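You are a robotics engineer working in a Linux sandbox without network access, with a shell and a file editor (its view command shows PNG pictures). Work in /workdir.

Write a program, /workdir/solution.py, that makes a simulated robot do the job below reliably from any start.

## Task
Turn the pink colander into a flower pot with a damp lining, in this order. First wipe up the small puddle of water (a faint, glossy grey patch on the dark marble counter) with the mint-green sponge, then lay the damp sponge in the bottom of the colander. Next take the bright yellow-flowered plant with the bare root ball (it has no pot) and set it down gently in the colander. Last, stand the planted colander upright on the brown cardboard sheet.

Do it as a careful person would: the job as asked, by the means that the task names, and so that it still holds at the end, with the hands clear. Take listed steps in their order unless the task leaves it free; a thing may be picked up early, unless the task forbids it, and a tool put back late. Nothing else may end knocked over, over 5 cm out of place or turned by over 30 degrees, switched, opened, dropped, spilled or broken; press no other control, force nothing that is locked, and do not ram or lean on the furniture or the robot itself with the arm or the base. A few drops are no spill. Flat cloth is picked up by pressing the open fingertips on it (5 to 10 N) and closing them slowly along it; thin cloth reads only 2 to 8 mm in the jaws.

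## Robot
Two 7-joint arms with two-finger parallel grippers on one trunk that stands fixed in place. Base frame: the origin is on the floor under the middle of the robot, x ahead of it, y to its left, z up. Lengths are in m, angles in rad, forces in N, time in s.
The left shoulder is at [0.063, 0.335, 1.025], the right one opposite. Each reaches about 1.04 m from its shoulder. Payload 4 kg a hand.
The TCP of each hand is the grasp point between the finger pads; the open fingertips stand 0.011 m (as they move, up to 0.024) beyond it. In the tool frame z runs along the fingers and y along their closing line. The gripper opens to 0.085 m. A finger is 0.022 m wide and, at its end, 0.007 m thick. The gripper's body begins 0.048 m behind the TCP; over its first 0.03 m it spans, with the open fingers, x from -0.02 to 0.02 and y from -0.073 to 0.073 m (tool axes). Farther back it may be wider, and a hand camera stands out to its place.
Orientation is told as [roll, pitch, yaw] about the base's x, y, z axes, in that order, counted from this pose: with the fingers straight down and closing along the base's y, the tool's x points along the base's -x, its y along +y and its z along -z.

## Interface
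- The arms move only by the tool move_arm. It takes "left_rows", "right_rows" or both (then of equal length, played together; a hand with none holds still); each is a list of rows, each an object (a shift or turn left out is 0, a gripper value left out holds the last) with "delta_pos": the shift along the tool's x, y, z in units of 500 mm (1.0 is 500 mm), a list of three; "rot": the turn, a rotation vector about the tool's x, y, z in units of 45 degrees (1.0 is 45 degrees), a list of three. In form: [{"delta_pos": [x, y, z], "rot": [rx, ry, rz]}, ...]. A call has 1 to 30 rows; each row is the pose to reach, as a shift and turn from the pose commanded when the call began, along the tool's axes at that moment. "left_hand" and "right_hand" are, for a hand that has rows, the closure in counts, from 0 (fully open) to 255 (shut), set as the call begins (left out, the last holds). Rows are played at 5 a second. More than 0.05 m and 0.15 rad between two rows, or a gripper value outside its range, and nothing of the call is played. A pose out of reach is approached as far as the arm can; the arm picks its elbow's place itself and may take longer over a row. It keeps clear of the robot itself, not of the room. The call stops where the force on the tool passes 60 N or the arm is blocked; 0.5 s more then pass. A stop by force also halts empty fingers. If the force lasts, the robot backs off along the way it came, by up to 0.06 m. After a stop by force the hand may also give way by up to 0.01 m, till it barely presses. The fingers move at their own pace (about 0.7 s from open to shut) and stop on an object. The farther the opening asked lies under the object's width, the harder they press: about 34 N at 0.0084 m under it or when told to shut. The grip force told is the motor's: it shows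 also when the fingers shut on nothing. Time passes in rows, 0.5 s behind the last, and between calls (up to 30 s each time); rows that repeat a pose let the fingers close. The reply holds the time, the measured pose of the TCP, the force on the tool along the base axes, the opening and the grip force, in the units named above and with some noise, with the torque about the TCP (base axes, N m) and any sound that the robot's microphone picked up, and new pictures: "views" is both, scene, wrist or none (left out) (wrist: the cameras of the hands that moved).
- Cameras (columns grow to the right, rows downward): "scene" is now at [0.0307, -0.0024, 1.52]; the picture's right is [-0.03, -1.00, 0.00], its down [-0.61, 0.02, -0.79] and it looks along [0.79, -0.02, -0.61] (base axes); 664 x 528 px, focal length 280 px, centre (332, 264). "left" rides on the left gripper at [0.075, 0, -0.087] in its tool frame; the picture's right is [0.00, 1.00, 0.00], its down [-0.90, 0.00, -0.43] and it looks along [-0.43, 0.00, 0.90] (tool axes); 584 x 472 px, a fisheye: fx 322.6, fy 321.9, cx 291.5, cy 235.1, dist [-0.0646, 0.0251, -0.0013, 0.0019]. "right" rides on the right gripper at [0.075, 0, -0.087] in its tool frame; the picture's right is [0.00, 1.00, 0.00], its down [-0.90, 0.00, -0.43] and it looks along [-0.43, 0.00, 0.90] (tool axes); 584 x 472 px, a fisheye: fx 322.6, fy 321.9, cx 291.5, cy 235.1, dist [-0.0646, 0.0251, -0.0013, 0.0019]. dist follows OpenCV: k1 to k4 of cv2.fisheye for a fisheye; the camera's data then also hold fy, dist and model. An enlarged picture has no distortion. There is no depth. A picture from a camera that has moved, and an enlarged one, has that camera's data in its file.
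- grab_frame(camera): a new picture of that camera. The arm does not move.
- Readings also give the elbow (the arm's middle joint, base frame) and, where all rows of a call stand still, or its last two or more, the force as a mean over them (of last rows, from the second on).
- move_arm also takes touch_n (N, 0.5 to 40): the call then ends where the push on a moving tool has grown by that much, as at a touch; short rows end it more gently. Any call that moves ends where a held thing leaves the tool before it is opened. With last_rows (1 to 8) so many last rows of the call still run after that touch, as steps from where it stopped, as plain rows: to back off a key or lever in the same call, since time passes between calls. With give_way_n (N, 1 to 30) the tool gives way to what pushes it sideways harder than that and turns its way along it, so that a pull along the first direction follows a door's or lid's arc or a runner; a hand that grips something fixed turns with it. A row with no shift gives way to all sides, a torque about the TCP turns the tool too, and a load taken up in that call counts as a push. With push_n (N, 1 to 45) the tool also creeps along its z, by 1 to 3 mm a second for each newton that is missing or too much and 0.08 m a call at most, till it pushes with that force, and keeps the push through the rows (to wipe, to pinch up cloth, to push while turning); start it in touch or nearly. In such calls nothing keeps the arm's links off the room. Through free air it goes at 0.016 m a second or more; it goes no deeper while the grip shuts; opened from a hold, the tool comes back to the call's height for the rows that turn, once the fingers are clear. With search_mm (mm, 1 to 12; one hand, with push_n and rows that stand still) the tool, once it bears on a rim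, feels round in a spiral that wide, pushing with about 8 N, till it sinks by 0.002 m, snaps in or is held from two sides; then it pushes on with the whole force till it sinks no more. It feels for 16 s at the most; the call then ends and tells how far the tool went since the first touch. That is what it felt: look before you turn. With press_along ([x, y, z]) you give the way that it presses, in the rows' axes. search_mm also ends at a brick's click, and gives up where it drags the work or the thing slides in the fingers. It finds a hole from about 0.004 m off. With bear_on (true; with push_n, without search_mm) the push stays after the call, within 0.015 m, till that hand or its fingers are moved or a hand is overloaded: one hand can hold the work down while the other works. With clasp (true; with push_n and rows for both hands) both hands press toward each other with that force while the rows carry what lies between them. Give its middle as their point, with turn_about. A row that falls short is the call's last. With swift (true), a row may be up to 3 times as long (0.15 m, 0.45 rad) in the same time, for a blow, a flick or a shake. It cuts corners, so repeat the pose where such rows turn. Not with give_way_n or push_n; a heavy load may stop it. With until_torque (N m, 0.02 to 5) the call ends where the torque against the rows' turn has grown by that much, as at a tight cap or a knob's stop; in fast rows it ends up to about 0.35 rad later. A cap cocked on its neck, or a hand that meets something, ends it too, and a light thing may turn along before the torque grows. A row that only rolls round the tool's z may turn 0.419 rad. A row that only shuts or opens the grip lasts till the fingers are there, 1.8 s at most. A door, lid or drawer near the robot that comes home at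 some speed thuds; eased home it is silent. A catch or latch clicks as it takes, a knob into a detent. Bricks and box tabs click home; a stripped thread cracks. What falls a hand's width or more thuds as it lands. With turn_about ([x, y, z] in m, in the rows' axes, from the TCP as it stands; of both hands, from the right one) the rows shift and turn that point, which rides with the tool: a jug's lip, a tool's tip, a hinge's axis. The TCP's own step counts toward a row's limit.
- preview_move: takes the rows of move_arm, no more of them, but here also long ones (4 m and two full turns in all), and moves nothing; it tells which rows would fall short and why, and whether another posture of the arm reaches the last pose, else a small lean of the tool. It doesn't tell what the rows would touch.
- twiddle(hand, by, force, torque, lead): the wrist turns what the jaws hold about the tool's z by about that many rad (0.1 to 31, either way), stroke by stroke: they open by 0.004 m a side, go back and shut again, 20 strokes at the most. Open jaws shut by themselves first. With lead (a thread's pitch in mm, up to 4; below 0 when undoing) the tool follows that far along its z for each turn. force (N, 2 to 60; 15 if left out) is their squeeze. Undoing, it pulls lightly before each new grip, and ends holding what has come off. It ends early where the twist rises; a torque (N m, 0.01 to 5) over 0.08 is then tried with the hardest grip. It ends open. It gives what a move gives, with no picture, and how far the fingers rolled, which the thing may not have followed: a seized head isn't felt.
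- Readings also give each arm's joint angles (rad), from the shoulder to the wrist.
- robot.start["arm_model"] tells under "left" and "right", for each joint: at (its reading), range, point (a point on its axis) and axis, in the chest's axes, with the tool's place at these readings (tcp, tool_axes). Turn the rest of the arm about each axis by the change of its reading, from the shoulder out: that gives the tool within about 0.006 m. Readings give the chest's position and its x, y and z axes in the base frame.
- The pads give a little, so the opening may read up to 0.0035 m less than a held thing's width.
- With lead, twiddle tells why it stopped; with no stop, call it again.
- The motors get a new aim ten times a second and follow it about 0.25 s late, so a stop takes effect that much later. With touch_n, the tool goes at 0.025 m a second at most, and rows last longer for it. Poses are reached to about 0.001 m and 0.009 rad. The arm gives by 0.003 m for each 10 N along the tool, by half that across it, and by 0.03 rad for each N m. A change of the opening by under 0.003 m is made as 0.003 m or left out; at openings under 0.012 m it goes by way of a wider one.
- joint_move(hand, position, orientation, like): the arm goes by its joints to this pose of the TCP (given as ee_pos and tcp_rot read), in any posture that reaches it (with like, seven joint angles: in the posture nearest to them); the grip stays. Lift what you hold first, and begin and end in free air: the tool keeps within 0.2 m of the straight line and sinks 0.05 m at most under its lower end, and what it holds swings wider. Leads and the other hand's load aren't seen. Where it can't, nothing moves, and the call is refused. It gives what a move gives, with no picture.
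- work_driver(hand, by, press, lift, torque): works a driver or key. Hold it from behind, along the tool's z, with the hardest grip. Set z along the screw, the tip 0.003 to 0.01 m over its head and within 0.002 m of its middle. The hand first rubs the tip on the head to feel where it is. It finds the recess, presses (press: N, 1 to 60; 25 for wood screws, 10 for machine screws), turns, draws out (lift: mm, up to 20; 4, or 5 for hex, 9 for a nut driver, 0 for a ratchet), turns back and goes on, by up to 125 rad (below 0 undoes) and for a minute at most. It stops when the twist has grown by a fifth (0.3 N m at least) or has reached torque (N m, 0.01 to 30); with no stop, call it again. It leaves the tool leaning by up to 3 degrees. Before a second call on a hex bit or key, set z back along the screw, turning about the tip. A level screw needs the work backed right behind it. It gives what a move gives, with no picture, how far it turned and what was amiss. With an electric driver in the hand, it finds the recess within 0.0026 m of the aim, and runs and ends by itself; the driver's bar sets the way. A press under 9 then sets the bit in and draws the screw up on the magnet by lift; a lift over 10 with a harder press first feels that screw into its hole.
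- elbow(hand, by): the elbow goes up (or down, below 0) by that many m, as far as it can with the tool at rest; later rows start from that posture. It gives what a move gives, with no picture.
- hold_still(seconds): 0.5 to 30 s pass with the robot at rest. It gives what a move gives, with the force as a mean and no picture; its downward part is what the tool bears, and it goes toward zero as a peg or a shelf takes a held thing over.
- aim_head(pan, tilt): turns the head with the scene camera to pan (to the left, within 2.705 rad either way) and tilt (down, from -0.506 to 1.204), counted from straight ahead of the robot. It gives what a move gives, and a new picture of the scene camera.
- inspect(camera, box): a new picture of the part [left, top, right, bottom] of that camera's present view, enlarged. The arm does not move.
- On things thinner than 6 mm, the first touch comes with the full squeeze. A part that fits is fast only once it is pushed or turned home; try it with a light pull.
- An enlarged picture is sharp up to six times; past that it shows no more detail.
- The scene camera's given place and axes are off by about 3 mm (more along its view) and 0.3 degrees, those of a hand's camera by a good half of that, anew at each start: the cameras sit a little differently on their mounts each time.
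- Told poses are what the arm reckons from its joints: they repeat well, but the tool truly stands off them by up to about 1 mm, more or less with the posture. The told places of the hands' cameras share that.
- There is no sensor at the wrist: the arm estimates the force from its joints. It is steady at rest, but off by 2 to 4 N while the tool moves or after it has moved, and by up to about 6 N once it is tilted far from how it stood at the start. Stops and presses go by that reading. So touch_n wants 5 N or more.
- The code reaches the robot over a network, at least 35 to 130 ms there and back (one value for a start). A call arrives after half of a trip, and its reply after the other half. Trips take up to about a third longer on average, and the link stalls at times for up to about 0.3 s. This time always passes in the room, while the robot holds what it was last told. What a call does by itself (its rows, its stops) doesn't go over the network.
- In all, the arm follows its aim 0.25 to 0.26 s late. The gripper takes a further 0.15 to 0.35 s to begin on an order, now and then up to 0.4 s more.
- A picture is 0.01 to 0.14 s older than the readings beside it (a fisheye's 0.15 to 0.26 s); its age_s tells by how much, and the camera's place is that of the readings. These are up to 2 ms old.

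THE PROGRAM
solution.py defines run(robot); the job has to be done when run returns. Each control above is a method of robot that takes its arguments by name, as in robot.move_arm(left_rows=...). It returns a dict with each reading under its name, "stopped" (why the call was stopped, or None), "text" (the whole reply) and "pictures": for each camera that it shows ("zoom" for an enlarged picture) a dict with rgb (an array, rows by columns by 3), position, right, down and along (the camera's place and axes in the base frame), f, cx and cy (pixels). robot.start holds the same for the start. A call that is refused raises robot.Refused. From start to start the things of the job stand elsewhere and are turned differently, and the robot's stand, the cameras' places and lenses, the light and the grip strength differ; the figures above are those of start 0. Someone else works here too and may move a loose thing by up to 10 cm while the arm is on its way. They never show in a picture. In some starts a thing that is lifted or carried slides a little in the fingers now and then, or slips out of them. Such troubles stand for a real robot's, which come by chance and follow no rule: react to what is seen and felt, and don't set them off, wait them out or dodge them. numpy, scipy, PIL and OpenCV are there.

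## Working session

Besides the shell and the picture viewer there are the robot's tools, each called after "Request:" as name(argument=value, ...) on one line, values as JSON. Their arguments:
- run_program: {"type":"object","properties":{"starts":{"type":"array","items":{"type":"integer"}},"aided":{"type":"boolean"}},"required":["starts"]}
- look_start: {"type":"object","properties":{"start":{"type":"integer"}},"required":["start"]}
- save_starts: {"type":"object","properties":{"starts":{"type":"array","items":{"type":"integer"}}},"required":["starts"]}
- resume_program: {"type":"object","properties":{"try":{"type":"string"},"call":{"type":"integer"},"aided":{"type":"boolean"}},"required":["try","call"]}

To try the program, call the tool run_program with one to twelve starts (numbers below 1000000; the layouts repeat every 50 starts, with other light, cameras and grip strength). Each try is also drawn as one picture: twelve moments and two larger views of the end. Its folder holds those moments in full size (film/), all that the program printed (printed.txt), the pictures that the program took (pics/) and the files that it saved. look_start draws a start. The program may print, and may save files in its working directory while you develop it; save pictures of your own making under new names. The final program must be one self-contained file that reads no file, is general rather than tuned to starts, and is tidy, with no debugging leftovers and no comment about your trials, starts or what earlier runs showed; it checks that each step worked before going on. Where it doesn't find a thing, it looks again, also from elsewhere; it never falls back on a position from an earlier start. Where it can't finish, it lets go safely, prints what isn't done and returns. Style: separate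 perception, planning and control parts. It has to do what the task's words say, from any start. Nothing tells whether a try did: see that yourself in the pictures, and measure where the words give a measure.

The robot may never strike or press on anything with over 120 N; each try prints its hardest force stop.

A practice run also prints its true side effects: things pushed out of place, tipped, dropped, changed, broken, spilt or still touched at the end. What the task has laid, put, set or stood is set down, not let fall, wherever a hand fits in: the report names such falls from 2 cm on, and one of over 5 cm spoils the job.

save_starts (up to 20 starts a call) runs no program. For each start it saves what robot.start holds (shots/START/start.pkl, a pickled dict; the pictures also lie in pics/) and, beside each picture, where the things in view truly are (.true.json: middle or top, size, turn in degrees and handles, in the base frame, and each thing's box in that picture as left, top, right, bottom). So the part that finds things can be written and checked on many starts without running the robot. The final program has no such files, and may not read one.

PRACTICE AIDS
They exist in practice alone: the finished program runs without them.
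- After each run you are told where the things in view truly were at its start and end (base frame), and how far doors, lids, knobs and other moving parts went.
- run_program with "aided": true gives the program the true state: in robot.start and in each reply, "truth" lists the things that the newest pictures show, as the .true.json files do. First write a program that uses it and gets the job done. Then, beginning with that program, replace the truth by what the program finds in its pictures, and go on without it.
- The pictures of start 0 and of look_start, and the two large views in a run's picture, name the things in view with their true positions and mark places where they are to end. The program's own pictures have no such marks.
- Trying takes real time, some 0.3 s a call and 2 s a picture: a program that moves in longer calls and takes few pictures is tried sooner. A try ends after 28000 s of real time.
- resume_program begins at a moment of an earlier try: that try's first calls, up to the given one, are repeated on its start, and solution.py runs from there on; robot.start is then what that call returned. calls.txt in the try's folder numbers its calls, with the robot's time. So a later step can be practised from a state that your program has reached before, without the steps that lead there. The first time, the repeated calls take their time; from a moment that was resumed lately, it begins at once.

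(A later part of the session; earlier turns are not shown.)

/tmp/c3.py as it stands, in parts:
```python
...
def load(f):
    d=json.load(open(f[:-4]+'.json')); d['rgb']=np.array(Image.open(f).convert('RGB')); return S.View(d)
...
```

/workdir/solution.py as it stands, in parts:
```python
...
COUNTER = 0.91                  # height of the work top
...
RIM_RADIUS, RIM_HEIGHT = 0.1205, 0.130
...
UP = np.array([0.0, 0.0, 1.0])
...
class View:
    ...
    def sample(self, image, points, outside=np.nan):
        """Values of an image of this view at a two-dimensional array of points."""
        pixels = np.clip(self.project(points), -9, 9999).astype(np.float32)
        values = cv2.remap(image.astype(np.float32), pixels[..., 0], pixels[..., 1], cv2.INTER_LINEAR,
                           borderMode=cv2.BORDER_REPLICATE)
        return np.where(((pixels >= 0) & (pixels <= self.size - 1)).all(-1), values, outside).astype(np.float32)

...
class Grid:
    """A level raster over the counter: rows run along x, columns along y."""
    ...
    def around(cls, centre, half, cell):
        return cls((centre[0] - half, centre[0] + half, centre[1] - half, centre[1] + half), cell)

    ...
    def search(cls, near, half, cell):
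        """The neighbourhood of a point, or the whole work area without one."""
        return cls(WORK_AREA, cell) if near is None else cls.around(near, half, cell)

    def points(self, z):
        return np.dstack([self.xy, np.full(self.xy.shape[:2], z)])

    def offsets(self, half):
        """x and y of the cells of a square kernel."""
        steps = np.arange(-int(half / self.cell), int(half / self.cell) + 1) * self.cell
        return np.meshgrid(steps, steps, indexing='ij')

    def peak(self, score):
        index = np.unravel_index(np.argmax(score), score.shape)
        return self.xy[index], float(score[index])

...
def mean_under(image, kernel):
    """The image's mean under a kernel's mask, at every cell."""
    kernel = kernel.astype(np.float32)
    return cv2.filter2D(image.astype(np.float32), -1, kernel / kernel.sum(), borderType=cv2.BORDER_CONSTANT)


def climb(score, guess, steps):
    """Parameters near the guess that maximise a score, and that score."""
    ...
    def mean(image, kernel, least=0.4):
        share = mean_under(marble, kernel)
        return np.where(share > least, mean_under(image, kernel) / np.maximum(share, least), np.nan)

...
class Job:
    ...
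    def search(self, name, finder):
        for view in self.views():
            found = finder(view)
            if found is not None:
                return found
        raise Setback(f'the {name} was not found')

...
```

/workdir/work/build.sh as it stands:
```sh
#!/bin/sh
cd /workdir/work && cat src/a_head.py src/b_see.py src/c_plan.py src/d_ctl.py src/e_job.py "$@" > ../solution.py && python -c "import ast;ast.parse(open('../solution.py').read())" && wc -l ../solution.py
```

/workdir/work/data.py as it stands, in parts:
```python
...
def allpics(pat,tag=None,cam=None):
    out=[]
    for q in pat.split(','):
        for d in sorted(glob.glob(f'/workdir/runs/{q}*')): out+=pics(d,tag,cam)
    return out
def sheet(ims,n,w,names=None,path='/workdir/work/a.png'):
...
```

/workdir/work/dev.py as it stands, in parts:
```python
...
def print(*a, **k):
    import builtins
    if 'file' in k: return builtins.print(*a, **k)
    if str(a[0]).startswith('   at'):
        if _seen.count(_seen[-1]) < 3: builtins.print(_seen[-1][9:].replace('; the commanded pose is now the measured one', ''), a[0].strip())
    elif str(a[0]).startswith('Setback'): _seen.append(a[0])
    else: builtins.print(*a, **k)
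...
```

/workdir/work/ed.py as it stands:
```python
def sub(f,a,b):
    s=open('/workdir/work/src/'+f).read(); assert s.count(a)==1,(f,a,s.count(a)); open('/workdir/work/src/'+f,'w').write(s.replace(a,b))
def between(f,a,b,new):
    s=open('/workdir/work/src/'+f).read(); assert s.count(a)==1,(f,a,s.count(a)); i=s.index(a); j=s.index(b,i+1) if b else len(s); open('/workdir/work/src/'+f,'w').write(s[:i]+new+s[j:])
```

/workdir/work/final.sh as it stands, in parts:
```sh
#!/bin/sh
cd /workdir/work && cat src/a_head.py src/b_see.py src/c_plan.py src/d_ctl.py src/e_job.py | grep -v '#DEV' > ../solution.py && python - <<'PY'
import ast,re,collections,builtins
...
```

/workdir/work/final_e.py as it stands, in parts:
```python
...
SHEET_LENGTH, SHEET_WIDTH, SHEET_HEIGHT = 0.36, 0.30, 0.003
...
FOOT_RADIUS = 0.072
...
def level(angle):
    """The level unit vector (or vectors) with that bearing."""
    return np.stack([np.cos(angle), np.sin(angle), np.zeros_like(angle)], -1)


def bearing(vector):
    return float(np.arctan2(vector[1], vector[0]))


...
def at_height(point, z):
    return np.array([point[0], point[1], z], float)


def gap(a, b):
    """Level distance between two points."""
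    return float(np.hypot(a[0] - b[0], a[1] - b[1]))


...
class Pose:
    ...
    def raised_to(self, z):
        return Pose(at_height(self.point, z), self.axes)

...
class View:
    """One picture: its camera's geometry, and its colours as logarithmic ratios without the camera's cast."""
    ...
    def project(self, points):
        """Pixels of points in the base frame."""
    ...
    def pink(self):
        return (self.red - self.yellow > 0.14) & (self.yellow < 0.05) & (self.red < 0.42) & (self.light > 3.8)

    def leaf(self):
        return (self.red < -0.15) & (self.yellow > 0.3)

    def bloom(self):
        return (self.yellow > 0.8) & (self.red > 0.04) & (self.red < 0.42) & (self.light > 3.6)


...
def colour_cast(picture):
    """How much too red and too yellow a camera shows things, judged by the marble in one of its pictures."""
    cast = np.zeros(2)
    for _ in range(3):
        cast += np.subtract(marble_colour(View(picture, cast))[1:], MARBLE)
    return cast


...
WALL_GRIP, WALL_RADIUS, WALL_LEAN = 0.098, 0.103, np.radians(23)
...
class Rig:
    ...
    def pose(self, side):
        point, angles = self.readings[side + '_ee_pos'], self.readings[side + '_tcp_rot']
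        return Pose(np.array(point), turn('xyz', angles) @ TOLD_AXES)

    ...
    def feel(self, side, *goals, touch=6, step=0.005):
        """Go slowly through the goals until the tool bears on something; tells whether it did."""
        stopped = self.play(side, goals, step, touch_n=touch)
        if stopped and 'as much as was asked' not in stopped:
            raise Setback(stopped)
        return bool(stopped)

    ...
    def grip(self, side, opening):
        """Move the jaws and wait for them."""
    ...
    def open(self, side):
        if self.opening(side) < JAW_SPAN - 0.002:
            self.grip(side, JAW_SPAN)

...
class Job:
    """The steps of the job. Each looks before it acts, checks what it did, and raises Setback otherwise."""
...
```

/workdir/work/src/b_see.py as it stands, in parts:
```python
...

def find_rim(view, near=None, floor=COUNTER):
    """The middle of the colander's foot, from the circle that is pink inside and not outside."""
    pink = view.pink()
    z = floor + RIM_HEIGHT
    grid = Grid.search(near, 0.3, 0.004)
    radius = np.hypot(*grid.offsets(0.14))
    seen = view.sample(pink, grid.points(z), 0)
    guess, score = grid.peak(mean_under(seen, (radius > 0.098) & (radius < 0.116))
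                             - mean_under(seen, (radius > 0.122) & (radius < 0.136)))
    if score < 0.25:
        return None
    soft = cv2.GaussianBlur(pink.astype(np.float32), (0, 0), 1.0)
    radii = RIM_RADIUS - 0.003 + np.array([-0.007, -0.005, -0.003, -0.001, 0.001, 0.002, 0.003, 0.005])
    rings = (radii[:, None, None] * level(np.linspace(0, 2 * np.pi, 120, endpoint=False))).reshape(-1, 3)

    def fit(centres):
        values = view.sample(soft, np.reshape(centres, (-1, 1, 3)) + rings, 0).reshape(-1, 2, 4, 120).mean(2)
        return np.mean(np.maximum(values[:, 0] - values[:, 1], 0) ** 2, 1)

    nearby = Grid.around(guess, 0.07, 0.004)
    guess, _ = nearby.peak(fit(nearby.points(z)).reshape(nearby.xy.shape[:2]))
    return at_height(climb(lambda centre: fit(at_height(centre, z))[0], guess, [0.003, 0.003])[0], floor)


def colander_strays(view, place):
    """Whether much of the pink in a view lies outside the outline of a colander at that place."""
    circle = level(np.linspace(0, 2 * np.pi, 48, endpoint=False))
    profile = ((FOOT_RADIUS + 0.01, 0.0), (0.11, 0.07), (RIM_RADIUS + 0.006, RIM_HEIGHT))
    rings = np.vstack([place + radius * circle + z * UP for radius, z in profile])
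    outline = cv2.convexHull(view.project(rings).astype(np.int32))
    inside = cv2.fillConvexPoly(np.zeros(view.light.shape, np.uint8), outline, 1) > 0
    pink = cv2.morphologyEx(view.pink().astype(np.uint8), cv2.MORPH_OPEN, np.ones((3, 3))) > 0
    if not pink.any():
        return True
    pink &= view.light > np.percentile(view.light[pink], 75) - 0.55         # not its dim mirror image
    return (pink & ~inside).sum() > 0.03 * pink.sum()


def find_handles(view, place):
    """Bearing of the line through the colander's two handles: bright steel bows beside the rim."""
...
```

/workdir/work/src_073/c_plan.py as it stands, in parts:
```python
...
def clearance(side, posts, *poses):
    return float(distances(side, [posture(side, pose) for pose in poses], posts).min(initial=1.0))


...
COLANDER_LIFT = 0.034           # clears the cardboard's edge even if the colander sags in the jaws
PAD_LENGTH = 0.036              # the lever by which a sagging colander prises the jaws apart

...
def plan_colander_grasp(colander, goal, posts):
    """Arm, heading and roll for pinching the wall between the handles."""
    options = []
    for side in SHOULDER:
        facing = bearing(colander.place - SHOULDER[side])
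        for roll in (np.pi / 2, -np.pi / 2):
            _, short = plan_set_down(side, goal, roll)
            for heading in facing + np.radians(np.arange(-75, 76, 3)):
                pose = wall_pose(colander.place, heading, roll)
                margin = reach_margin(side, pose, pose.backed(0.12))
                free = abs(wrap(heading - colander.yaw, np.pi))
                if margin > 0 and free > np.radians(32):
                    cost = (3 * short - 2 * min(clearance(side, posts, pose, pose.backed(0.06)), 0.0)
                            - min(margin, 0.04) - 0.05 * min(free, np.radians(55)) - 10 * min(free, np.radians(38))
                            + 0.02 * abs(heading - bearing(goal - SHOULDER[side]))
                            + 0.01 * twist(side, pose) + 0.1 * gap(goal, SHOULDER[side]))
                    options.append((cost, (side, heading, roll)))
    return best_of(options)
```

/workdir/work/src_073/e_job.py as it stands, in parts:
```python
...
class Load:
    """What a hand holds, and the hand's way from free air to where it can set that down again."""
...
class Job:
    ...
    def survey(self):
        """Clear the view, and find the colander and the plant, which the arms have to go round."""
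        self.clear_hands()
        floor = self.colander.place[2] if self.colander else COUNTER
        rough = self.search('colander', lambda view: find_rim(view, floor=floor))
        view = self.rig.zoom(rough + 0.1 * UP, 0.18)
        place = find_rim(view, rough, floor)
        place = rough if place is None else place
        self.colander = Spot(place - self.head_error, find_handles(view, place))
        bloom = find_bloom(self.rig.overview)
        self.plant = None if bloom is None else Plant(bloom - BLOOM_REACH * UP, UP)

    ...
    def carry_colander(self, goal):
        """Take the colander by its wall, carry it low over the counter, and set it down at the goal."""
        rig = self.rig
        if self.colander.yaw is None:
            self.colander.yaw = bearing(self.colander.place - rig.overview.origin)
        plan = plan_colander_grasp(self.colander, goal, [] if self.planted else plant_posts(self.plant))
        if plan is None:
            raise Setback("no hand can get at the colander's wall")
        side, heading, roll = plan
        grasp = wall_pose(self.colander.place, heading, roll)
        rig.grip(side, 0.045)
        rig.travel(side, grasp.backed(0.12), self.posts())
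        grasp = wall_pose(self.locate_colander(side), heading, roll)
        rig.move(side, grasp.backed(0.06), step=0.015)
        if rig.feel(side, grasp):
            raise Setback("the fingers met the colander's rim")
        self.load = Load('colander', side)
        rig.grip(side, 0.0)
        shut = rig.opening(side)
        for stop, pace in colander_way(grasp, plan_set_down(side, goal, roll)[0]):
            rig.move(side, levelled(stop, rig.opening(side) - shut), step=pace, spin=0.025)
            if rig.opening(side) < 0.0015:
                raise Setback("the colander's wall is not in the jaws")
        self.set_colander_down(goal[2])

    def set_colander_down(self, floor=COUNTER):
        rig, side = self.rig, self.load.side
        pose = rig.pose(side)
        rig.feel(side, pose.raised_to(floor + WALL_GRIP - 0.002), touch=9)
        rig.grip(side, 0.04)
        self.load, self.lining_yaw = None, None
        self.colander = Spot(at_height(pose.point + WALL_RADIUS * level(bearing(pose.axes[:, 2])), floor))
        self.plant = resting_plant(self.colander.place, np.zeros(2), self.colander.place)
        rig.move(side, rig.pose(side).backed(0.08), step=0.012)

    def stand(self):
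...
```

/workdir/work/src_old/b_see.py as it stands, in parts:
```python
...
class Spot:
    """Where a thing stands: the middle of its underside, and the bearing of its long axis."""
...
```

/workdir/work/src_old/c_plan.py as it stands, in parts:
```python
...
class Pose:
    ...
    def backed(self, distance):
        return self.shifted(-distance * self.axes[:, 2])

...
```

```bash
cd /workdir/work && cp -r src src_079 && cat > /tmp/e.py <<'E'
from ed import sub
sub('b_see.py','''    if score < 0.25:
        return None
    soft =''','''    if score < 0.18:
        return None
    soft =''')
sub('e_job.py','''        self.colander = Spot(place - self.head_error, find_handles(view, place))
''','''        known, self.colander = self.colander, Spot(place - self.head_error, find_handles(view, place))
        if self.colander.yaw is None and known and gap(known.place, self.colander.place) < 0.022:
            self.colander.yaw = known.yaw       # the handles are hidden, but the colander is where it was left
''')
sub('e_job.py','''        if self.colander.yaw is None:
            self.colander.yaw = bearing(self.colander.place - rig.overview.origin)
''','''        if self.colander.yaw is None:       # handles that are out of sight lie in line with the view
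            self.colander.yaw = bearing(self.colander.place - rig.overview.origin)
''')
sub('e_job.py','''        self.load = Load('colander', side)
''','''        self.load = Load('colander', side, [grasp])
''')
sub('e_job.py','''        pose = rig.pose(side)
        rig.feel(side, pose.raised_to(floor + WALL_GRIP - 0.002), touch=9)
        rig.grip(side, 0.04)
        self.load, self.lining_yaw = None, None
        self.colander = Spot(at_height(pose.point + WALL_RADIUS * level(bearing(pose.axes[:, 2])), floor))
''','''        pose = rig.pose(side)
        heading = bearing(pose.axes[:, 2])
        yaw = self.colander.yaw + heading - bearing(self.load.way[0].axes[:, 2])
        rig.feel(side, pose.raised_to(floor + WALL_GRIP - 0.002), touch=9)
        rig.grip(side, 0.04)
        self.load, self.lining_yaw = None, None
        self.colander = Spot(at_height(pose.point + WALL_RADIUS * level(heading), floor), yaw)
''')
E
PYTHONPATH=. python /tmp/e.py && ./final.sh && python t49.py
```

```text
undefined []
1715 lines
115_scene.png rough [ 0.53708521 -0.08848022  0.91      ] zoom [ 0.53818903 -0.0884389   0.91      ]
116 [ 0.5382 -0.0884  0.91  ] 152.0
149_scene.png rough [ 0.90169641 -0.05691528  0.913     ] zoom [ 0.83381824 -0.03983011  0.913     ]
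150 [ 0.8338 -0.0398  0.913 ] None
   left 1.6 -54:-14mm/- -48:0mm/- -42:12mm/- -36:20mm/- -30:24mm/- -24:25mm/- -18:22mm/- -12:16mm/- -6:6mm/- 0:-7mm/- 6:-22mm/-
   left -1.6 -54:-14mm/- -48:0mm/- -42:12mm/- -36:20mm/- -30:24mm/- -24:25mm/- -18:22mm/- -12:16mm/- -6:6mm/- 0:-7mm/- 6:-22mm/-
   right 1.6 -18:-18mm/- -12:1mm/- -6:17mm/- 0:30mm/- 6:40mm/- 12:47mm/- 18:51mm/- 24:50mm/- 30:47mm/- 36:39mm/- 42:28mm/- 48:15mm/- 54:-2mm/- 60:-21mm/-
   right -1.6 -18:-18mm/- -12:1mm/- -6:17mm/- 0:30mm/- 6:40mm/- 12:47mm/- 18:51mm/- 24:50mm/- 30:47mm/- 36:39mm/- 42:28mm/- 48:15mm/- 54:-2mm/- 60:-21mm/-
171_scene.png rough [ 0.90293514 -0.05500901  0.913     ] zoom [ 0.8353375  -0.04027331  0.913     ]
172 [ 0.8353 -0.0403  0.913 ] None
   left 1.6 -54:-15mm/- -48:-1mm/- -42:10mm/- -36:18mm/- -30:23mm/- -24:24mm/- -18:21mm/- -12:15mm/- -6:5mm/- 0:-8mm/- 6:-24mm/-
   left -1.6 -54:-15mm/- -48:-1mm/- -42:10mm/- -36:18mm/- -30:23mm/- -24:24mm/- -18:21mm/- -12:15mm/- -6:5mm/- 0:-8mm/- 6:-24mm/-
   right 1.6 -18:-19mm/- -12:-0mm/- -6:16mm/- 0:29mm/- 6:39mm/- 12:46mm/- 18:50mm/- 24:49mm/- 30:45mm/- 36:38mm/- 42:27mm/- 48:13mm/- 54:-3mm/- 60:-22mm/-
   right -1.6 -18:-19mm/- -12:-0mm/- -6:16mm/- 0:29mm/- 6:39mm/- 12:46mm/- 18:50mm/- 24:49mm/- 30:45mm/- 36:38mm/- 42:27mm/- 48:13mm/- 54:-3mm/- 60:-22mm/-
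203_scene.png rough [ 0.54558584 -0.07971781  0.91      ] zoom [ 0.5461135  -0.08639644  0.91      ]
204 [ 0.5461 -0.0864  0.91  ] 163.0
```

```bash
cd /workdir/work && cat > t51.py <<'E'
import sys,glob,os; sys.path.insert(0,'/workdir')
import json, numpy as np, solution as S, cv2
from PIL import Image
from data import sheet
def pic(f):
    d=json.load(open(f[:-4]+'.json')); d['rgb']=np.array(Image.open(f).convert('RGB')); return d
d='/workdir/runs/079_start318/pics/'
C=S.colour_cast(pic(d+'000_scene.png'))
I=[]
for n in ('150','468'):
    p=pic(d+n+'_zoom.png'); v=S.View(p,C); im=p['rgb'].copy()
    m=(np.dstack([v.pink(),v.leaf()|v.bloom(),v.pink()])*200).astype(np.uint8)
    for c,col in (([0.902,-0.057],(0,255,255)),([0.834,-0.04],(255,0,0))):
        for x in (im,m): cv2.polylines(x,[v.project(np.array([*c,0.913+0.13])+0.1175*S.level(np.linspace(0,6.28,60))).astype(np.int32)],True,col,1)
    I+=[im,m]
sheet(I,2,664)
E
python t51.py
```

```text
(no output)
```

View /workdir/work/a.png

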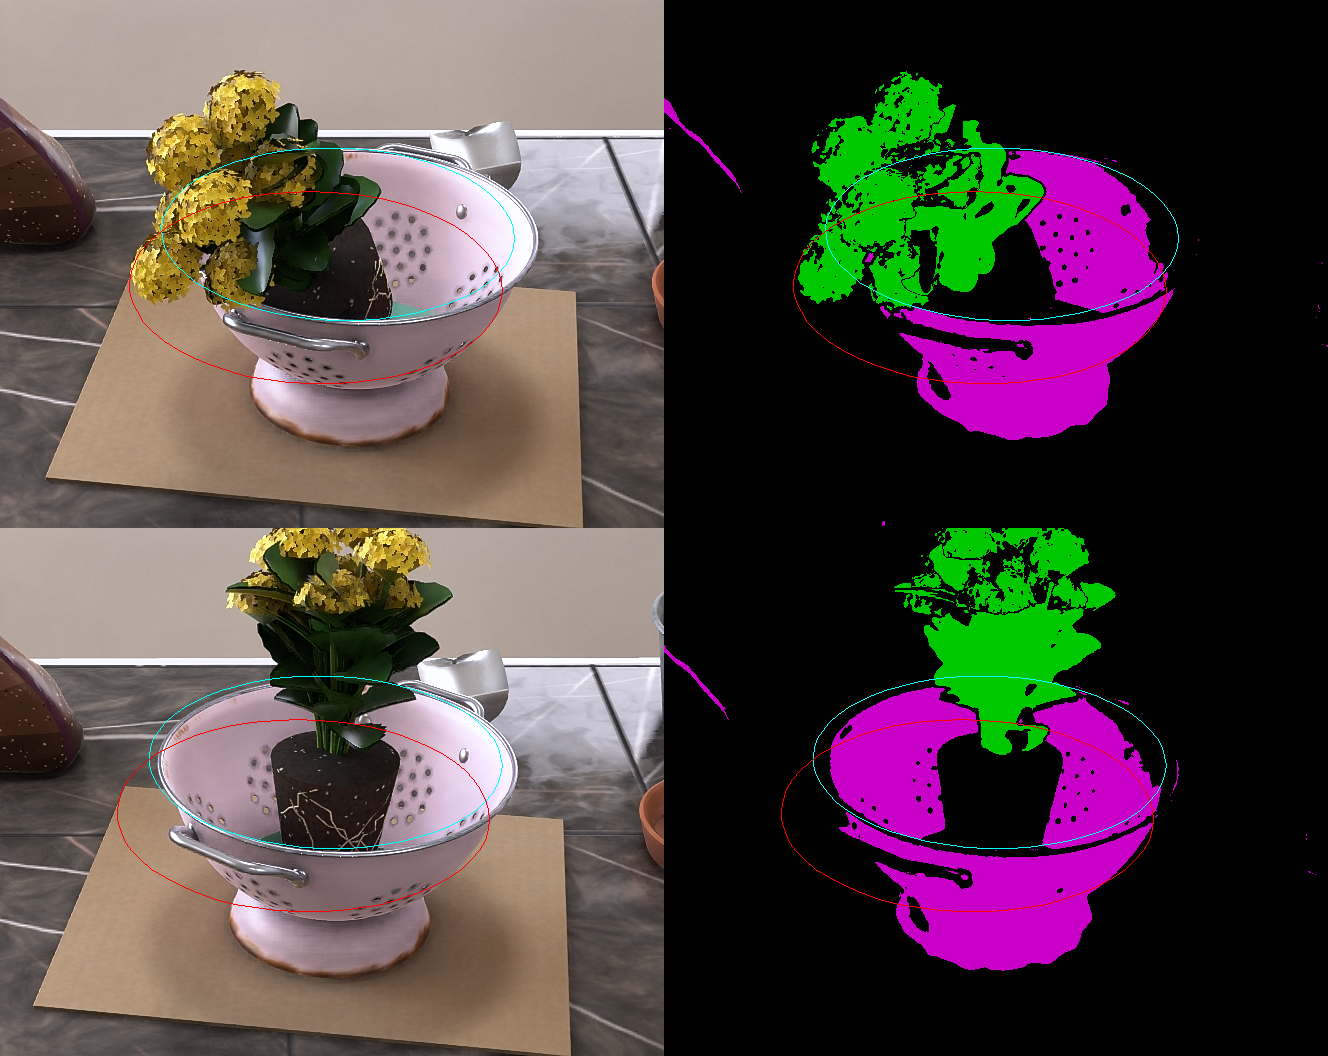

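```bash
cd /workdir/work && cat > t52.py <<'E'
# rim fit with and without the foot, against the truth
import sys,glob,os; sys.path.insert(0,'/workdir')
import json, numpy as np, solution as S, cv2, pickle
from solution import *
from PIL import Image
from data import allpics
from multiprocessing import Pool
def rim(view, near, floor, foot):
    pink = view.pink()
    grid = Grid.search(near, 0.3, 0.004)
    radius = np.hypot(*grid.offsets(0.14))
    seen = view.sample(pink, grid.points(floor + RIM_HEIGHT), 0)
    guess, score = grid.peak(mean_under(seen, (radius > 0.098) & (radius < 0.116)) - mean_under(seen, (radius > 0.122) & (radius < 0.136)))
    if score < 0.18: return None
    soft = cv2.GaussianBlur(pink.astype(np.float32), (0, 0), 1.0)
    margins = np.array([-0.007, -0.005, -0.003, -0.001, 0.001, 0.002, 0.003, 0.005])[:, None, None]
    circle = level(np.linspace(0, 2 * np.pi, 120, endpoint=False))
    rings = np.concatenate([(r + margins) * circle + z * UP for r, z in [(RIM_RADIUS - 0.003, RIM_HEIGHT)] + ([foot] if foot else [])], 1)
    def fit(centres):
        values = view.sample(soft, np.reshape(centres, (-1, 1, 3)) + rings.reshape(-1, 3), 0).reshape(-1, 2, 4, rings.shape[1]).mean(2)
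        return np.mean(np.maximum(values[:, 0] - values[:, 1], 0) ** 2, 1)
    nearby = Grid.around(guess, 0.07, 0.004)
    guess, _ = nearby.peak(fit(nearby.points(floor)).reshape(nearby.xy.shape[:2]))
    return at_height(climb(lambda centre: fit(at_height(centre, floor))[0], guess, [0.003, 0.003])[0], floor)
def pic(f):
    d=json.load(open(f[:-4]+'.json')); d['rgb']=np.array(Image.open(f).convert('RGB')); return d
FEET=[None,(0.069,0.004),(0.067,0.006)]
def one(a):
    f,true,kind=a; d=os.path.dirname(f); c=f.split('_')[-1][:-4]
    v=View(pic(f),colour_cast(pic(d+'/000_%s.png'%('scene' if c=='zoom' else c))))
    floor=COUNTER+(0.003 if true[2]>0.978 else 0)
    R=[rim(v,None if c=='scene' else true,floor,ft) for ft in FEET]
    return kind,f[14:],[np.full(2,np.nan) if r is None else (r-true)[:2]*1e3 for r in R]
if __name__=='__main__':
    A=[]
    for p in allpics('054,055,062,064,065,066,068'):
        T=p['truth'].get('colander'); 
        if not T or T.get('tilt',0)>2 or not os.path.exists(os.path.dirname(p['file'])+'/000_scene.png'): continue
        far='far' if T['centre'][0]>0.7 else 'near'; P=p['truth'].get('yellow kalanchoe',{})
        fallen=' fallen' if P.get('tilt',0)>20 and gap(P['centre'],T['centre'])<0.15 else ''
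        if p['tag'].startswith('survey') and p['cam'] in('zoom','scene'): A.append((p['file'],np.array(T['centre']),p['cam']+' '+far+fallen))
        elif p['tag'].endswith('locate_colander'): A.append((p['file'],np.array(T['centre']),'hand '+p['tag'].split('.')[0]))
    d='/workdir/runs/079_start318/pics/'
    A+=[(d+n+'.png',np.array([0.902,-0.071,0.98]),'318 '+n) for n in('149_scene','150_zoom','171_scene','172_zoom')]
    with Pool(2) as p: R=p.map(one,A)
    np.set_printoptions(precision=1,suppress=True)
    for k in sorted({r[0] for r in R}):
        E=np.array([r[2] for r in R if r[0]==k]); print(k,len(E),*[f'| mean {np.nanmean(E[:,i],0)} sd {np.nanstd(E[:,i],0)} max {np.nanmax(np.linalg.norm(E[:,i],axis=1)):.0f}' for i in range(len(FEET))])
E
time python t52.py
```

```text
318 149_scene 1 | mean [-0.3 14.1] sd [0. 0.] max 14 | mean [5.2 2.9] sd [0. 0.] max 6 | mean [-0.6  0.8] sd [0. 0.] max 1
318 150_zoom 1 | mean [ 8.3 31.5] sd [0. 0.] max 33 | mean [ 1.7 -0. ] sd [0. 0.] max 2 | mean [-3.1 -1.6] sd [0. 0.] max 4
318 171_scene 1 | mean [ 0.9 16. ] sd [0. 0.] max 16 | mean [4.7 3.1] sd [0. 0.] max 6 | mean [-0.6  0.9] sd [0. 0.] max 1
318 172_zoom 1 | mean [ 8.6 31.2] sd [0. 0.] max 32 | mean [1.3 0.7] sd [0. 0.] max 2 | mean [-3.1 -1.7] sd [0. 0.] max 4
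hand fetch 1 | mean [2.3 0.7] sd [0. 0.] max 2 | mean [2.1 0.7] sd [0. 0.] max 2 | mean [1.9 0.8] sd [0. 0.] max 2
hand line 34 | mean [-0.6  0.2] sd [1.3 2.7] max 7 | mean [-0.6  0.2] sd [1.3 2.7] max 7 | mean [-0.6  0.2] sd [1.3 2.7] max 7
hand stand 35 | mean [ 0.5 -0.3] sd [2.1 1.8] max 7 | mean [ 0.1 -0.2] sd [1.8 1.8] max 6 | mean [-0.1 -0.4] sd [2.  2.1] max 6
scene far 25 | mean [-1.2  2.6] sd [9.2 6.6] max 29 | mean [1.8 1.9] sd [6.1 3.8] max 15 | mean [-2.2  0.3] sd [5.9 4. ] max 15
scene far fallen 2 | mean [-10.5  -6.2] sd [0.1 0.2] max 12 | mean [-7.8 -5.6] sd [0.3 0.1] max 10 | mean [-11.7  -7.1] sd [0.1 0.2] max 14
scene near 162 | mean [-0.6  0.7] sd [4.2 3.3] max 13 | mean [-1.7  0.6] sd [3.7 3.6] max 10 | mean [-3.6  0.6] sd [4.  3.7] max 12
scene near fallen 2 | mean [-5.5 -2.1] sd [3.2 0.7] max 9 | mean [-5.4 -2.1] sd [3.  0.6] max 9 | mean [-6.7 -1.7] sd [4.1 0.3] max 11
zoom far 25 | mean [-1.1 -0.5] sd [6.6 3.6] max 18 | mean [-0.2  0.5] sd [5.9 3.7] max 13 | mean [-2.4 -0.6] sd [6.2 3.9] max 17
zoom far fallen 2 | mean [-19.4  -9.2] sd [0.2 0. ] max 22 | mean [-11.8  -8. ] sd [0. 0.] max 14 | mean [-14.4 -10.5] sd [0.2 0.1] max 18
zoom near 162 | mean [-1.5 -0.9] sd [3.9 3.3] max 12 | mean [-1.8 -0.7] sd [3.6 3.3] max 11 | mean [-2.8 -0.6] sd [4.4 3.3] max 14
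zoom near fallen 2 | mean [-8.6 -2.4] sd [5.3 1. ] max 14 | mean [-6.1 -2.8] sd [2.9 1.4] max 10 | mean [-8.3 -2.4] sd [5. 1.] max 14
real	3m34.178s
user	4m50.078s
sys	0m6.495s
```

```bash
cd /workdir/work && cat > /tmp/e.py <<'E'
from ed import between
between('b_see.py','def find_rim(','def colander_strays','''def find_rim(view, near=None, floor=COUNTER):
    """The middle of the colander's foot, from the circles of its rim and its foot: pink inside and not outside."""
    pink = view.pink()
    grid = Grid.search(near, 0.3, 0.004)
    radius = np.hypot(*grid.offsets(0.14))
    seen = view.sample(pink, grid.points(floor + RIM_HEIGHT), 0)
    guess, score = grid.peak(mean_under(seen, (radius > 0.098) & (radius < 0.116))
                             - mean_under(seen, (radius > 0.122) & (radius < 0.136)))
    if score < 0.18:
        return None
    soft = cv2.GaussianBlur(pink.astype(np.float32), (0, 0), 1.0)
    margins = np.array([-0.007, -0.005, -0.003, -0.001, 0.001, 0.002, 0.003, 0.005])[:, None, None]
    circle = level(np.linspace(0, 2 * np.pi, 120, endpoint=False))
    rings = np.hstack([(edge - 0.003 + margins) * circle + z * UP
                       for edge, z in ((RIM_RADIUS, RIM_HEIGHT), (FOOT_RADIUS, 0.004))])

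    def fit(centres):
        values = view.sample(soft, np.reshape(centres, (-1, 1, 3)) + rings.reshape(-1, 3), 0)
        inner, outer = values.reshape(-1, 2, 4, rings.shape[1]).mean(2).swapaxes(0, 1)
        return np.mean(np.maximum(inner - outer, 0) ** 2, 1)

    nearby = Grid.around(guess, 0.07, 0.004)
    guess, _ = nearby.peak(fit(nearby.points(floor)).reshape(nearby.xy.shape[:2]))
    return at_height(climb(lambda centre: fit(at_height(centre, floor))[0], guess, [0.003, 0.003])[0], floor)


''')
E
PYTHONPATH=. python /tmp/e.py && ./final.sh && python t49.py
```

```text
undefined []
1717 lines
115_scene.png rough [ 0.53741784 -0.08870141  0.91      ] zoom [ 0.5376774  -0.08848522  0.91      ]
116 [ 0.5377 -0.0885  0.91  ] 152.0
149_scene.png rough [ 0.90718323 -0.06807587  0.913     ] zoom [ 0.90367236 -0.07099103  0.913     ]
150 [ 0.9037 -0.071   0.913 ] 155.0
   left 1.6
   left -1.6
   right 1.6 -6:-22mm/19 0:-10mm/25 6:-2mm/31 12:3mm/37 18:4mm/43 24:2mm/49 30:-4mm/55 36:-14mm/61 42:-26mm/67
   right -1.6 -6:-22mm/19 0:-10mm/25 6:-2mm/31 12:3mm/37 18:4mm/43 24:2mm/49 30:-4mm/55 36:-14mm/61 42:-26mm/67
171_scene.png rough [ 0.90671679 -0.06794051  0.913     ] zoom [ 0.9032149  -0.07020018  0.913     ]
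172 [ 0.9032 -0.0702  0.913 ] 156.0
   left 1.6
   left -1.6
   right 1.6 -6:-22mm/18 0:-10mm/24 6:-2mm/30 12:3mm/36 18:4mm/42 24:2mm/48 30:-4mm/54 36:-13mm/60 42:-26mm/66
   right -1.6 -6:-22mm/18 0:-10mm/24 6:-2mm/30 12:3mm/36 18:4mm/42 24:2mm/48 30:-4mm/54 36:-13mm/60 42:-26mm/66
203_scene.png rough [ 0.54828137 -0.08917126  0.91      ] zoom [ 0.54735451 -0.08724463  0.91      ]
204 [ 0.5474 -0.0872  0.91  ] 163.0
```

```bash
cd /workdir/work && cat > /tmp/e.py <<'E'
from ed import sub
sub('c_plan.py','''                if margin > 0 and free > np.radians(32):
                    cost = (3 * short - 2 * min(clearance(side, posts, pose, pose.backed(0.06)), 0.0)
                            - min(margin, 0.04) - 0.05 * min(free, np.radians(55)) - 10 * min(free, np.radians(38))
''','''                if margin > -REACH_RESERVE and free > np.radians(32):
                    cost = (3 * short - 2 * min(clearance(side, posts, pose, pose.backed(0.06)), 0.0)
                            - min(margin, 0.04) - 200 * min(margin, 0.0)
                            - 0.05 * min(free, np.radians(55)) - 10 * min(free, np.radians(38))
''')
sub('c_plan.py','''PAD_LENGTH = 0.036 ''','''REACH_RESERVE = 0.008           # a colander set down at arm's length is taken up again with a straighter arm
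PAD_LENGTH = 0.036 ''')
E
PYTHONPATH=. python /tmp/e.py && sed -n 122,140p ../runs/079_start318/calls.txt | tr '\n' ';'; cat > x20.py <<'E'

_init = Job.__init__
def _preset(self, robot):
    if 'pictures' not in robot.start: robot.start['pictures'] = {}
    _init(self, robot)
    self.dry = self.lined = True
    self.bench = np.array([0.547, -0.077, COUNTER])
    self.colander = Spot(np.array([0.9, -0.07, COUNTER + SHEET_HEIGHT]))
    self.head_error = np.array([-0.0105, -0.003, 0])
Job.__init__ = _preset
E
./build.sh dev.py x20.py
```

```text
122 253.2 s aim_head;123 253.5 s inspect;124 254.6 s aim_head;125 255.8 s aim_head;126 255.8 s inspect;127 258.8 s joint_move;128 260.9 s joint_move;129 260.9 s grab_frame;130 263.0 s joint_move;131 265.8 s joint_move;132 270.2 s joint_move;133 272.2 s joint_move;134 272.4 s grab_frame;135 274.4 s joint_move;136 277.2 s joint_move;137 280.3 s aim_head;138 281.7 s aim_head;139 283.4 s aim_head;140 287.9 s joint_move;1789 ../solution.py
```

Request:
resume_program(try="079_start318", call=121, aided=true)

```text
start 318: the program ran to its end; ended at 887 s after 294 calls; force stops 0; side effects: none; picture: runs/080_start318/film.png
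truly, at the start (base frame, m): mint sponge middle [0.55, -0.42, 0.922]; colander middle [0.547, -0.077, 0.976], turned 151.0 degrees; yellow kalanchoe middle [0.636, 0.266, 1.023], turned 31.0 degrees; spray card top [0.921, -0.06, 0.913], turned 81.0 degrees
truly, at the end (base frame, m): mint sponge middle [0.9, -0.063, 0.961]; colander middle [0.902, -0.062, 0.98], turned 144.0 degrees; yellow kalanchoe middle [0.916, -0.05, 1.084], turned -39.0 degrees; spray card top [0.921, -0.06, 0.913], turned 81.0 degrees; rain boot middle [0.28, -1.0, 1.096], turned -70.0 degrees; lid middle [0.51, -0.85, 1.087], turned 90.0 degrees; spray paint can middle [0.51, -0.85, 0.998], turned 90.0 degrees; cream kalanchoe middle [0.551, 0.648, 1.032], turned 90.0 degrees
the plant has slid in the jaws. at 132 pot.check_plant
stopped in row 7 (right hand): the held thing left the tool. at 168 pot
the plant has slid in the jaws. at 206 pot.check_plant
The job is done.
steps fetch raise_plant line pot retreat pot retreat pot retreat pot stand
END min[0.9, -0.063, 0.961] tNone col[0.902, -0.062, 0.98] t0 yel[0.916, -0.05, 1.084] t3
```

```bash
cd /workdir/work && grep "fetch" ../runs/080_start318/trace.txt | cut -c1-250; grep -n -A22 "^168 " ../runs/080_start318/trace.txt | cut -c1-270
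```

```text
16 282.6 fetch.carry_colander move_arm r [0.2186, -0.6859, 1.2802] F [-1.7, -1.8, 2.3] w 0.0452 g 0.1 q [-1.1, -0.1, 0.0, 1.2, 0.0, 1.6, 0.0] | co[0.906, -0.071, 0.98] 147.0 t0 ye[0.837, -0.016, 1.06] 54.0 t39
17 285.6 fetch.carry_colander joint_move r [0.5939, -0.5696, 1.2436] F [-0.8, -1.3, 2.4] w 0.0452 g 0.0 q [-0.4, 0.4, -0.0, 0.8, 0.0, 1.6, -0.8] | co[0.906, -0.071, 0.98] 147.0 t0 ye[0.837, -0.016, 1.06] 54.0 t39
18 288.6 fetch.carry_colander joint_move r [0.7683, -0.1105, 1.121] F [-0.9, -0.1, 1.5] w 0.0452 g 0.0 q [0.3, 0.9, 0.0, 0.3, 0.0, 1.6, -1.6] | co[0.906, -0.071, 0.98] 147.0 t0 ye[0.837, -0.016, 1.06] 54.0 t39
19 None fetch.carry_colander.locate_colander grab_frame
20 290.9 fetch.carry_colander move_arm r [0.7849, -0.1075, 1.0672] F [0.0, -0.9, 0.6] w 0.0452 g 0.1 q [0.3, 0.9, -0.0, 0.5, -0.0, 1.4, -1.6] | co[0.906, -0.071, 0.98] 147.0 t0 ye[0.837, -0.016, 1.06] 54.0 t39
21 294.5 fetch.carry_colander move_arm r [0.807, -0.1001, 1.0114] F [-1.2, -0.2, 0.9] w 0.0452 g 0.0 q [0.3, 1.0, 0.0, 0.5, -0.0, 1.3, -1.6] | co[0.906, -0.071, 0.98] 147.0 t0 ye[0.837, -0.016, 1.06] 54.0 t39
22 296.6 fetch.carry_colander move_arm r [0.807, -0.1004, 1.0101] F [0.4, -0.5, 0.9] w 0.0036 g 20.8 q [0.3, 1.0, 0.0, 0.5, -0.0, 1.3, -1.6] | co[0.904, -0.066, 0.981] 151.0 t1 ye[0.83, -0.015, 1.059] 57.0 t41
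23 298.8 fetch.carry_colander move_arm r [0.805, -0.1005, 1.0175] F [0.2, 0.5, -7.2] w 0.004 g 21.1 q [0.3, 1.0, 0.0, 0.5, -0.0, 1.3, -1.6] | co[0.902, -0.065, 0.987] 152.0 t1 ye[0.827, -0.015, 1.067] 58.0 t40
24 301.6 fetch.carry_colander move_arm r [0.8081, -0.0991, 1.0318] F [-1.2, 1.0, -6.9] w 0.004 g 20.5 q [0.3, 1.0, 0.0, 0.4, -0.0, 1.3, -1.6] | co[0.905, -0.063, 1.004] 152.0 t2 ye[0.829, -0.013, 1.082] 58.0 t41
25 303.5 fetch.carry_colander move_arm r [0.8063, -0.0998, 1.0452] F [-1.7, 0.0, -6.3] w 0.004 g 20.6 q [0.3, 1.0, 0.0, 0.4, -0.0, 1.4, -1.6] | co[0.904, -0.064, 1.018] 152.0 t2 ye[0.827, -0.014, 1.095] 58.0 t41
26 307.6 fetch.carry_colander move_arm r [0.6916, -0.1089, 1.0442] F [0.6, 0.0, -7.6] w 0.0032 g 20.3 q [0.3, 0.6, -0.0, 1.1, -0.0, 1.0, -1.5] | co[0.789, -0.069, 1.014] 155.0 t3 ye[0.708, -0.022, 1.089] 60.0 t43
27 311.2 fetch.carry_colander move_arm r [0.5715, -0.1164, 1.0425] F [0.5, -0.7, -6.8] w 0.0032 g 19.9 q [0.4, 0.3, -0.0, 1.6, 0.0, 0.9, -1.5] | co[0.667, -0.071, 1.012] 158.0 t3 ye[0.583, -0.029, 1.087] 64.0 t43
28 314.5 fetch.carry_colander move_arm r [0.4555, -0.1249, 1.0429] F [0.0, 0.0, -6.3] w 0.0032 g 20.1 q [0.4, 0.1, -0.1, 1.9, 0.0, 0.8, -1.6] | co[0.548, -0.074, 1.013] 162.0 t3 ye[0.461, -0.037, 1.087] 67.0 t43
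29 317.1 fetch.carry_colander.set_colander_down move_arm r [0.4559, -0.1252, 1.0092] F [-1.3, -0.7, 1.3] w 0.0032 g 20.0 q [0.4, 0.1, -0.1, 2.0, -0.0, 0.7, -1.6] | co[0.549, -0.074, 0.98] 162.0 t3 ye[0.462, -0.038, 1.055] 67.0 t43
30 321.0 fetch.carry_colander.set_colander_down move_arm r [0.4546, -0.1269, 1.0077] F [-1.0, -0.1, 0.6] w 0.04 g 0.1 q [0.4, 0.1, -0.1, 2.0, 0.0, 0.7, -1.6] | co[0.552, -0.076, 0.976] 159.0 t0 ye[0.473, -0.038, 1.055] 65.0 t40
31 323.4 fetch.carry_colander.set_colander_down move_arm r [0.4279, -0.1397, 1.0789] F [0.1, -0.5, 1.0] w 0.04 g 0.1 q [0.4, -0.0, -0.1, 1.9, -0.0, 0.9, -1.6] | co[0.552, -0.076, 0.976] 159.0 t0 ye[0.473, -0.038, 1.055] 65.0 t40
184:168 614.7 pot move_arm r [0.5654, 0.1435, 1.1292] F [-0.6, 1.9, -0.3] w 0.0792 g 1.5 q [0.7, 0.5, -0.1, 2.0, -0.0, -0.9, 0.0] | co[0.548, -0.078, 0.976] 155.0 t0 ye[0.579, 0.159, 1.205] -38.0 t2 STOP stopped in row 7 (right hand): the held thing left the tool; the c
185-169 None retreat.holds_plant grab_frame
186-170 616.6 retreat.holds_plant.grip_ball move_arm r [0.5649, 0.1433, 1.1289] F [-0.7, 2.4, 1.9] w 0.0792 g 22.3 q [0.7, 0.5, -0.1, 2.0, -0.0, -0.9, 0.0] | co[0.548, -0.078, 0.976] 155.0 t0 ye[0.578, 0.159, 1.205] -38.0 t3
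187-171 617.9 retreat.holds_plant.grip_ball move_arm r [0.5649, 0.1433, 1.1289] F [-0.5, 2.6, 1.9] w 0.0792 g 22.6 q [0.7, 0.5, -0.1, 2.0, -0.0, -0.9, 0.0] | co[0.548, -0.078, 0.976] 155.0 t0 ye[0.578, 0.159, 1.205] -38.0 t3
188-172 621.0 retreat.put_plant_down move_arm r [0.574, 0.258, 1.1311] F [-0.7, 0.2, 1.2] w 0.0792 g 23.3 q [1.0, 0.6, 0.0, 1.7, -0.5, -0.8, 0.3] | co[0.548, -0.078, 0.976] 155.0 t0 ye[0.588, 0.273, 1.207] -44.0 t3
189-173 623.0 retreat.put_plant_down move_arm r [0.5737, 0.2578, 1.0423] F [-0.3, 1.7, 2.4] w 0.0792 g 22.4 q [1.0, 0.8, -0.0, 1.7, -0.4, -1.0, 0.2] | co[0.548, -0.078, 0.976] 155.0 t0 ye[0.587, 0.272, 1.118] -44.0 t3
190-174 None retreat.put_plant_down grab_frame
191-slide [ 8.3  8.  13.4] 0.93 561
192-175 625.6 retreat.put_plant_down.put_down move_arm r [0.5741, 0.2582, 0.9929] F [0.4, 1.8, 1.4] w 0.0792 g 22.7 q [1.0, 0.9, -0.0, 1.7, -0.4, -0.9, 0.2] | co[0.548, -0.078, 0.976] 155.0 t0 ye[0.593, 0.276, 1.067] -44.0 t2
193-176 628.6 retreat.put_plant_down.put_down move_arm r [0.573, 0.258, 0.9505] F [-0.4, -0.4, 5.5] w 0.0792 g 22.4 q [1.0, 0.9, -0.0, 1.7, -0.4, -1.0, 0.2] | co[0.548, -0.078, 0.976] 155.0 t0 ye[0.593, 0.277, 1.024] -44.0 t3
194-177 631.5 retreat.put_plant_down.put_down.let_go move_arm r [0.5733, 0.2578, 0.9522] F [-0.4, 1.3, 5.4] w 0.0852 g 0.1 q [1.0, 1.0, -0.0, 1.7, -0.4, -1.0, 0.2] | co[0.548, -0.078, 0.976] 155.0 t0 ye[0.588, 0.273, 1.023] -44.0 t0
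195-178 637.9 retreat.put_plant_down.put_down move_arm r [0.4825, 0.1897, 1.0172] F [0.8, 0.7, 2.1] w 0.0852 g 0.2 q [1.1, 0.5, -0.0, 2.0, -0.6, -0.7, 0.4] | co[0.548, -0.078, 0.976] 155.0 t0 ye[0.588, 0.273, 1.023] -44.0 t0
196-179 640.2 retreat move_arm r [0.4373, 0.1561, 1.0781] F [-0.5, 0.9, 0.7] w 0.0852 g 0.0 q [1.2, 0.3, 0.0, 2.1, -0.8, -0.6, 0.5] | co[0.548, -0.078, 0.976] 155.0 t0 ye[0.588, 0.273, 1.023] -44.0 t0
197-180 641.7 survey.clear_hands joint_move r [0.5054, 0.0959, 1.1898] F [-0.3, 1.8, 2.7] w 0.0852 g 0.1 q [1.0, 0.1, 0.1, 2.0, -0.7, -0.4, 0.5] |
198-181 645.4 survey.clear_hands joint_move r [0.64, -0.3418, 1.2338] F [0.9, 1.3, 1.6] w 0.0852 g 0.0 q [-0.0, 0.0, 0.1, 1.6, -0.4, 0.6, 0.3] |
199-182 648.9 survey.clear_hands joint_move r [0.218, -0.6864, 1.2805] F [-0.7, -1.3, 0.1] w 0.0852 g 0.0 q [-1.1, -0.1, 0.0, 1.2, 0.0, 1.6, 0.0] |
200-183 650.0 survey.search.views aim_head
201-184 None survey inspect
202-slide handles 6.33 1.53
203-185 651.8 search.views aim_head
204-186 653.0 locate_plant.search.views aim_head
205-187 None locate_plant.search.inspect_plant inspect
206-188 656.3 locate_plant.search.inspect_plant joint_move l [0.3243, 0.5483, 1.29] F [0.8, -0.6, 0.0] w 0.0852 g 0.1 q [-1.0, -0.1, 0.1, 1.3, -0.5, 1.7, 0.8] | co[0.548, -0.078, 0.976] 155.0 t0 ye[0.588, 0.273, 1.023] -44.0 t0
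```

```bash
cd /workdir/work && ./final.sh && cp ../solution.py final_f.py && md5sum ../solution.py; grep -c "DEV\|SPY\|truth" ../solution.py; diff final_e.py final_f.py
```

```text
undefined []
1719 lines
d4cafd5592c4bccfe39c5f4da1c4d17d  ../solution.py
0
307c307
<     """The middle of the colander's foot, from the circle that is pink inside and not outside."""
---
>     """The middle of the colander's foot, from the circles of its rim and its foot: pink inside and not outside."""
309d308
<     z = floor + RIM_HEIGHT
312c311
<     seen = view.sample(pink, grid.points(z), 0)
---
>     seen = view.sample(pink, grid.points(floor + RIM_HEIGHT), 0)
315c314
<     if score < 0.25:
---
>     if score < 0.18:
318,319c317,320
<     radii = RIM_RADIUS - 0.003 + np.array([-0.007, -0.005, -0.003, -0.001, 0.001, 0.002, 0.003, 0.005])
<     rings = (radii[:, None, None] * level(np.linspace(0, 2 * np.pi, 120, endpoint=False))).reshape(-1, 3)
---
>     margins = np.array([-0.007, -0.005, -0.003, -0.001, 0.001, 0.002, 0.003, 0.005])[:, None, None]
>     circle = level(np.linspace(0, 2 * np.pi, 120, endpoint=False))
>     rings = np.hstack([(edge - 0.003 + margins) * circle + z * UP
>                        for edge, z in ((RIM_RADIUS, RIM_HEIGHT), (FOOT_RADIUS, 0.004))])
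322,323c323,325
<         values = view.sample(soft, np.reshape(centres, (-1, 1, 3)) + rings, 0).reshape(-1, 2, 4, 120).mean(2)
<         return np.mean(np.maximum(values[:, 0] - values[:, 1], 0) ** 2, 1)
---
>         values = view.sample(soft, np.reshape(centres, (-1, 1, 3)) + rings.reshape(-1, 3), 0)
>         inner, outer = values.reshape(-1, 2, 4, rings.shape[1]).mean(2).swapaxes(0, 1)
>         return np.mean(np.maximum(inner - outer, 0) ** 2, 1)
326,327c328,329
<     guess, _ = nearby.peak(fit(nearby.points(z)).reshape(nearby.xy.shape[:2]))
<     return at_height(climb(lambda centre: fit(at_height(centre, z))[0], guess, [0.003, 0.003])[0], floor)
---
>     guess, _ = nearby.peak(fit(nearby.points(floor)).reshape(nearby.xy.shape[:2]))
>     return at_height(climb(lambda centre: fit(at_height(centre, floor))[0], guess, [0.003, 0.003])[0], floor)
841a844
> REACH_RESERVE = 0.008           # a colander set down at arm's length is taken up again with a straighter arm
1069c1072
<                 if margin > 0 and free > np.radians(32):
---
>                 if margin > -REACH_RESERVE and free > np.radians(32):
1071c1074,1075
<                             - min(margin, 0.04) - 0.05 * min(free, np.radians(55)) - 10 * min(free, np.radians(38))
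---
>                             - min(margin, 0.04) - 200 * min(margin, 0.0)
>                             - 0.05 * min(free, np.radians(55)) - 10 * min(free, np.radians(38))
1383c1387,1389
<         self.colander = Spot(place - self.head_error, find_handles(view, place))
---
>         known, self.colander = self.colander, Spot(place - self.head_error, find_handles(view, place))
>         if self.colander.yaw is None and known and gap(known.place, self.colander.place) < 0.022:
>             self.colander.yaw = known.yaw       # the handles are hidden, but the colander is where it was left
1653c1659
<         if self.colander.yaw is None:
---
>         if self.colander.yaw is None:       # handles that are out of sight lie in line with the view
1666c1672
<         self.load = Load('colander', side)
---
>         self.load = Load('colander', side, [grasp])
1677a1684,1685
>         heading = bearing(pose.axes[:, 2])
>         yaw = self.colander.yaw + heading - bearing(self.load.way[0].axes[:, 2])
1681c1689
<         self.colander = Spot(at_height(pose.point + WALL_RADIUS * level(bearing(pose.axes[:, 2])), floor))
---
>         self.colander = Spot(at_height(pose.point + WALL_RADIUS * level(heading), floor), yaw)
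```

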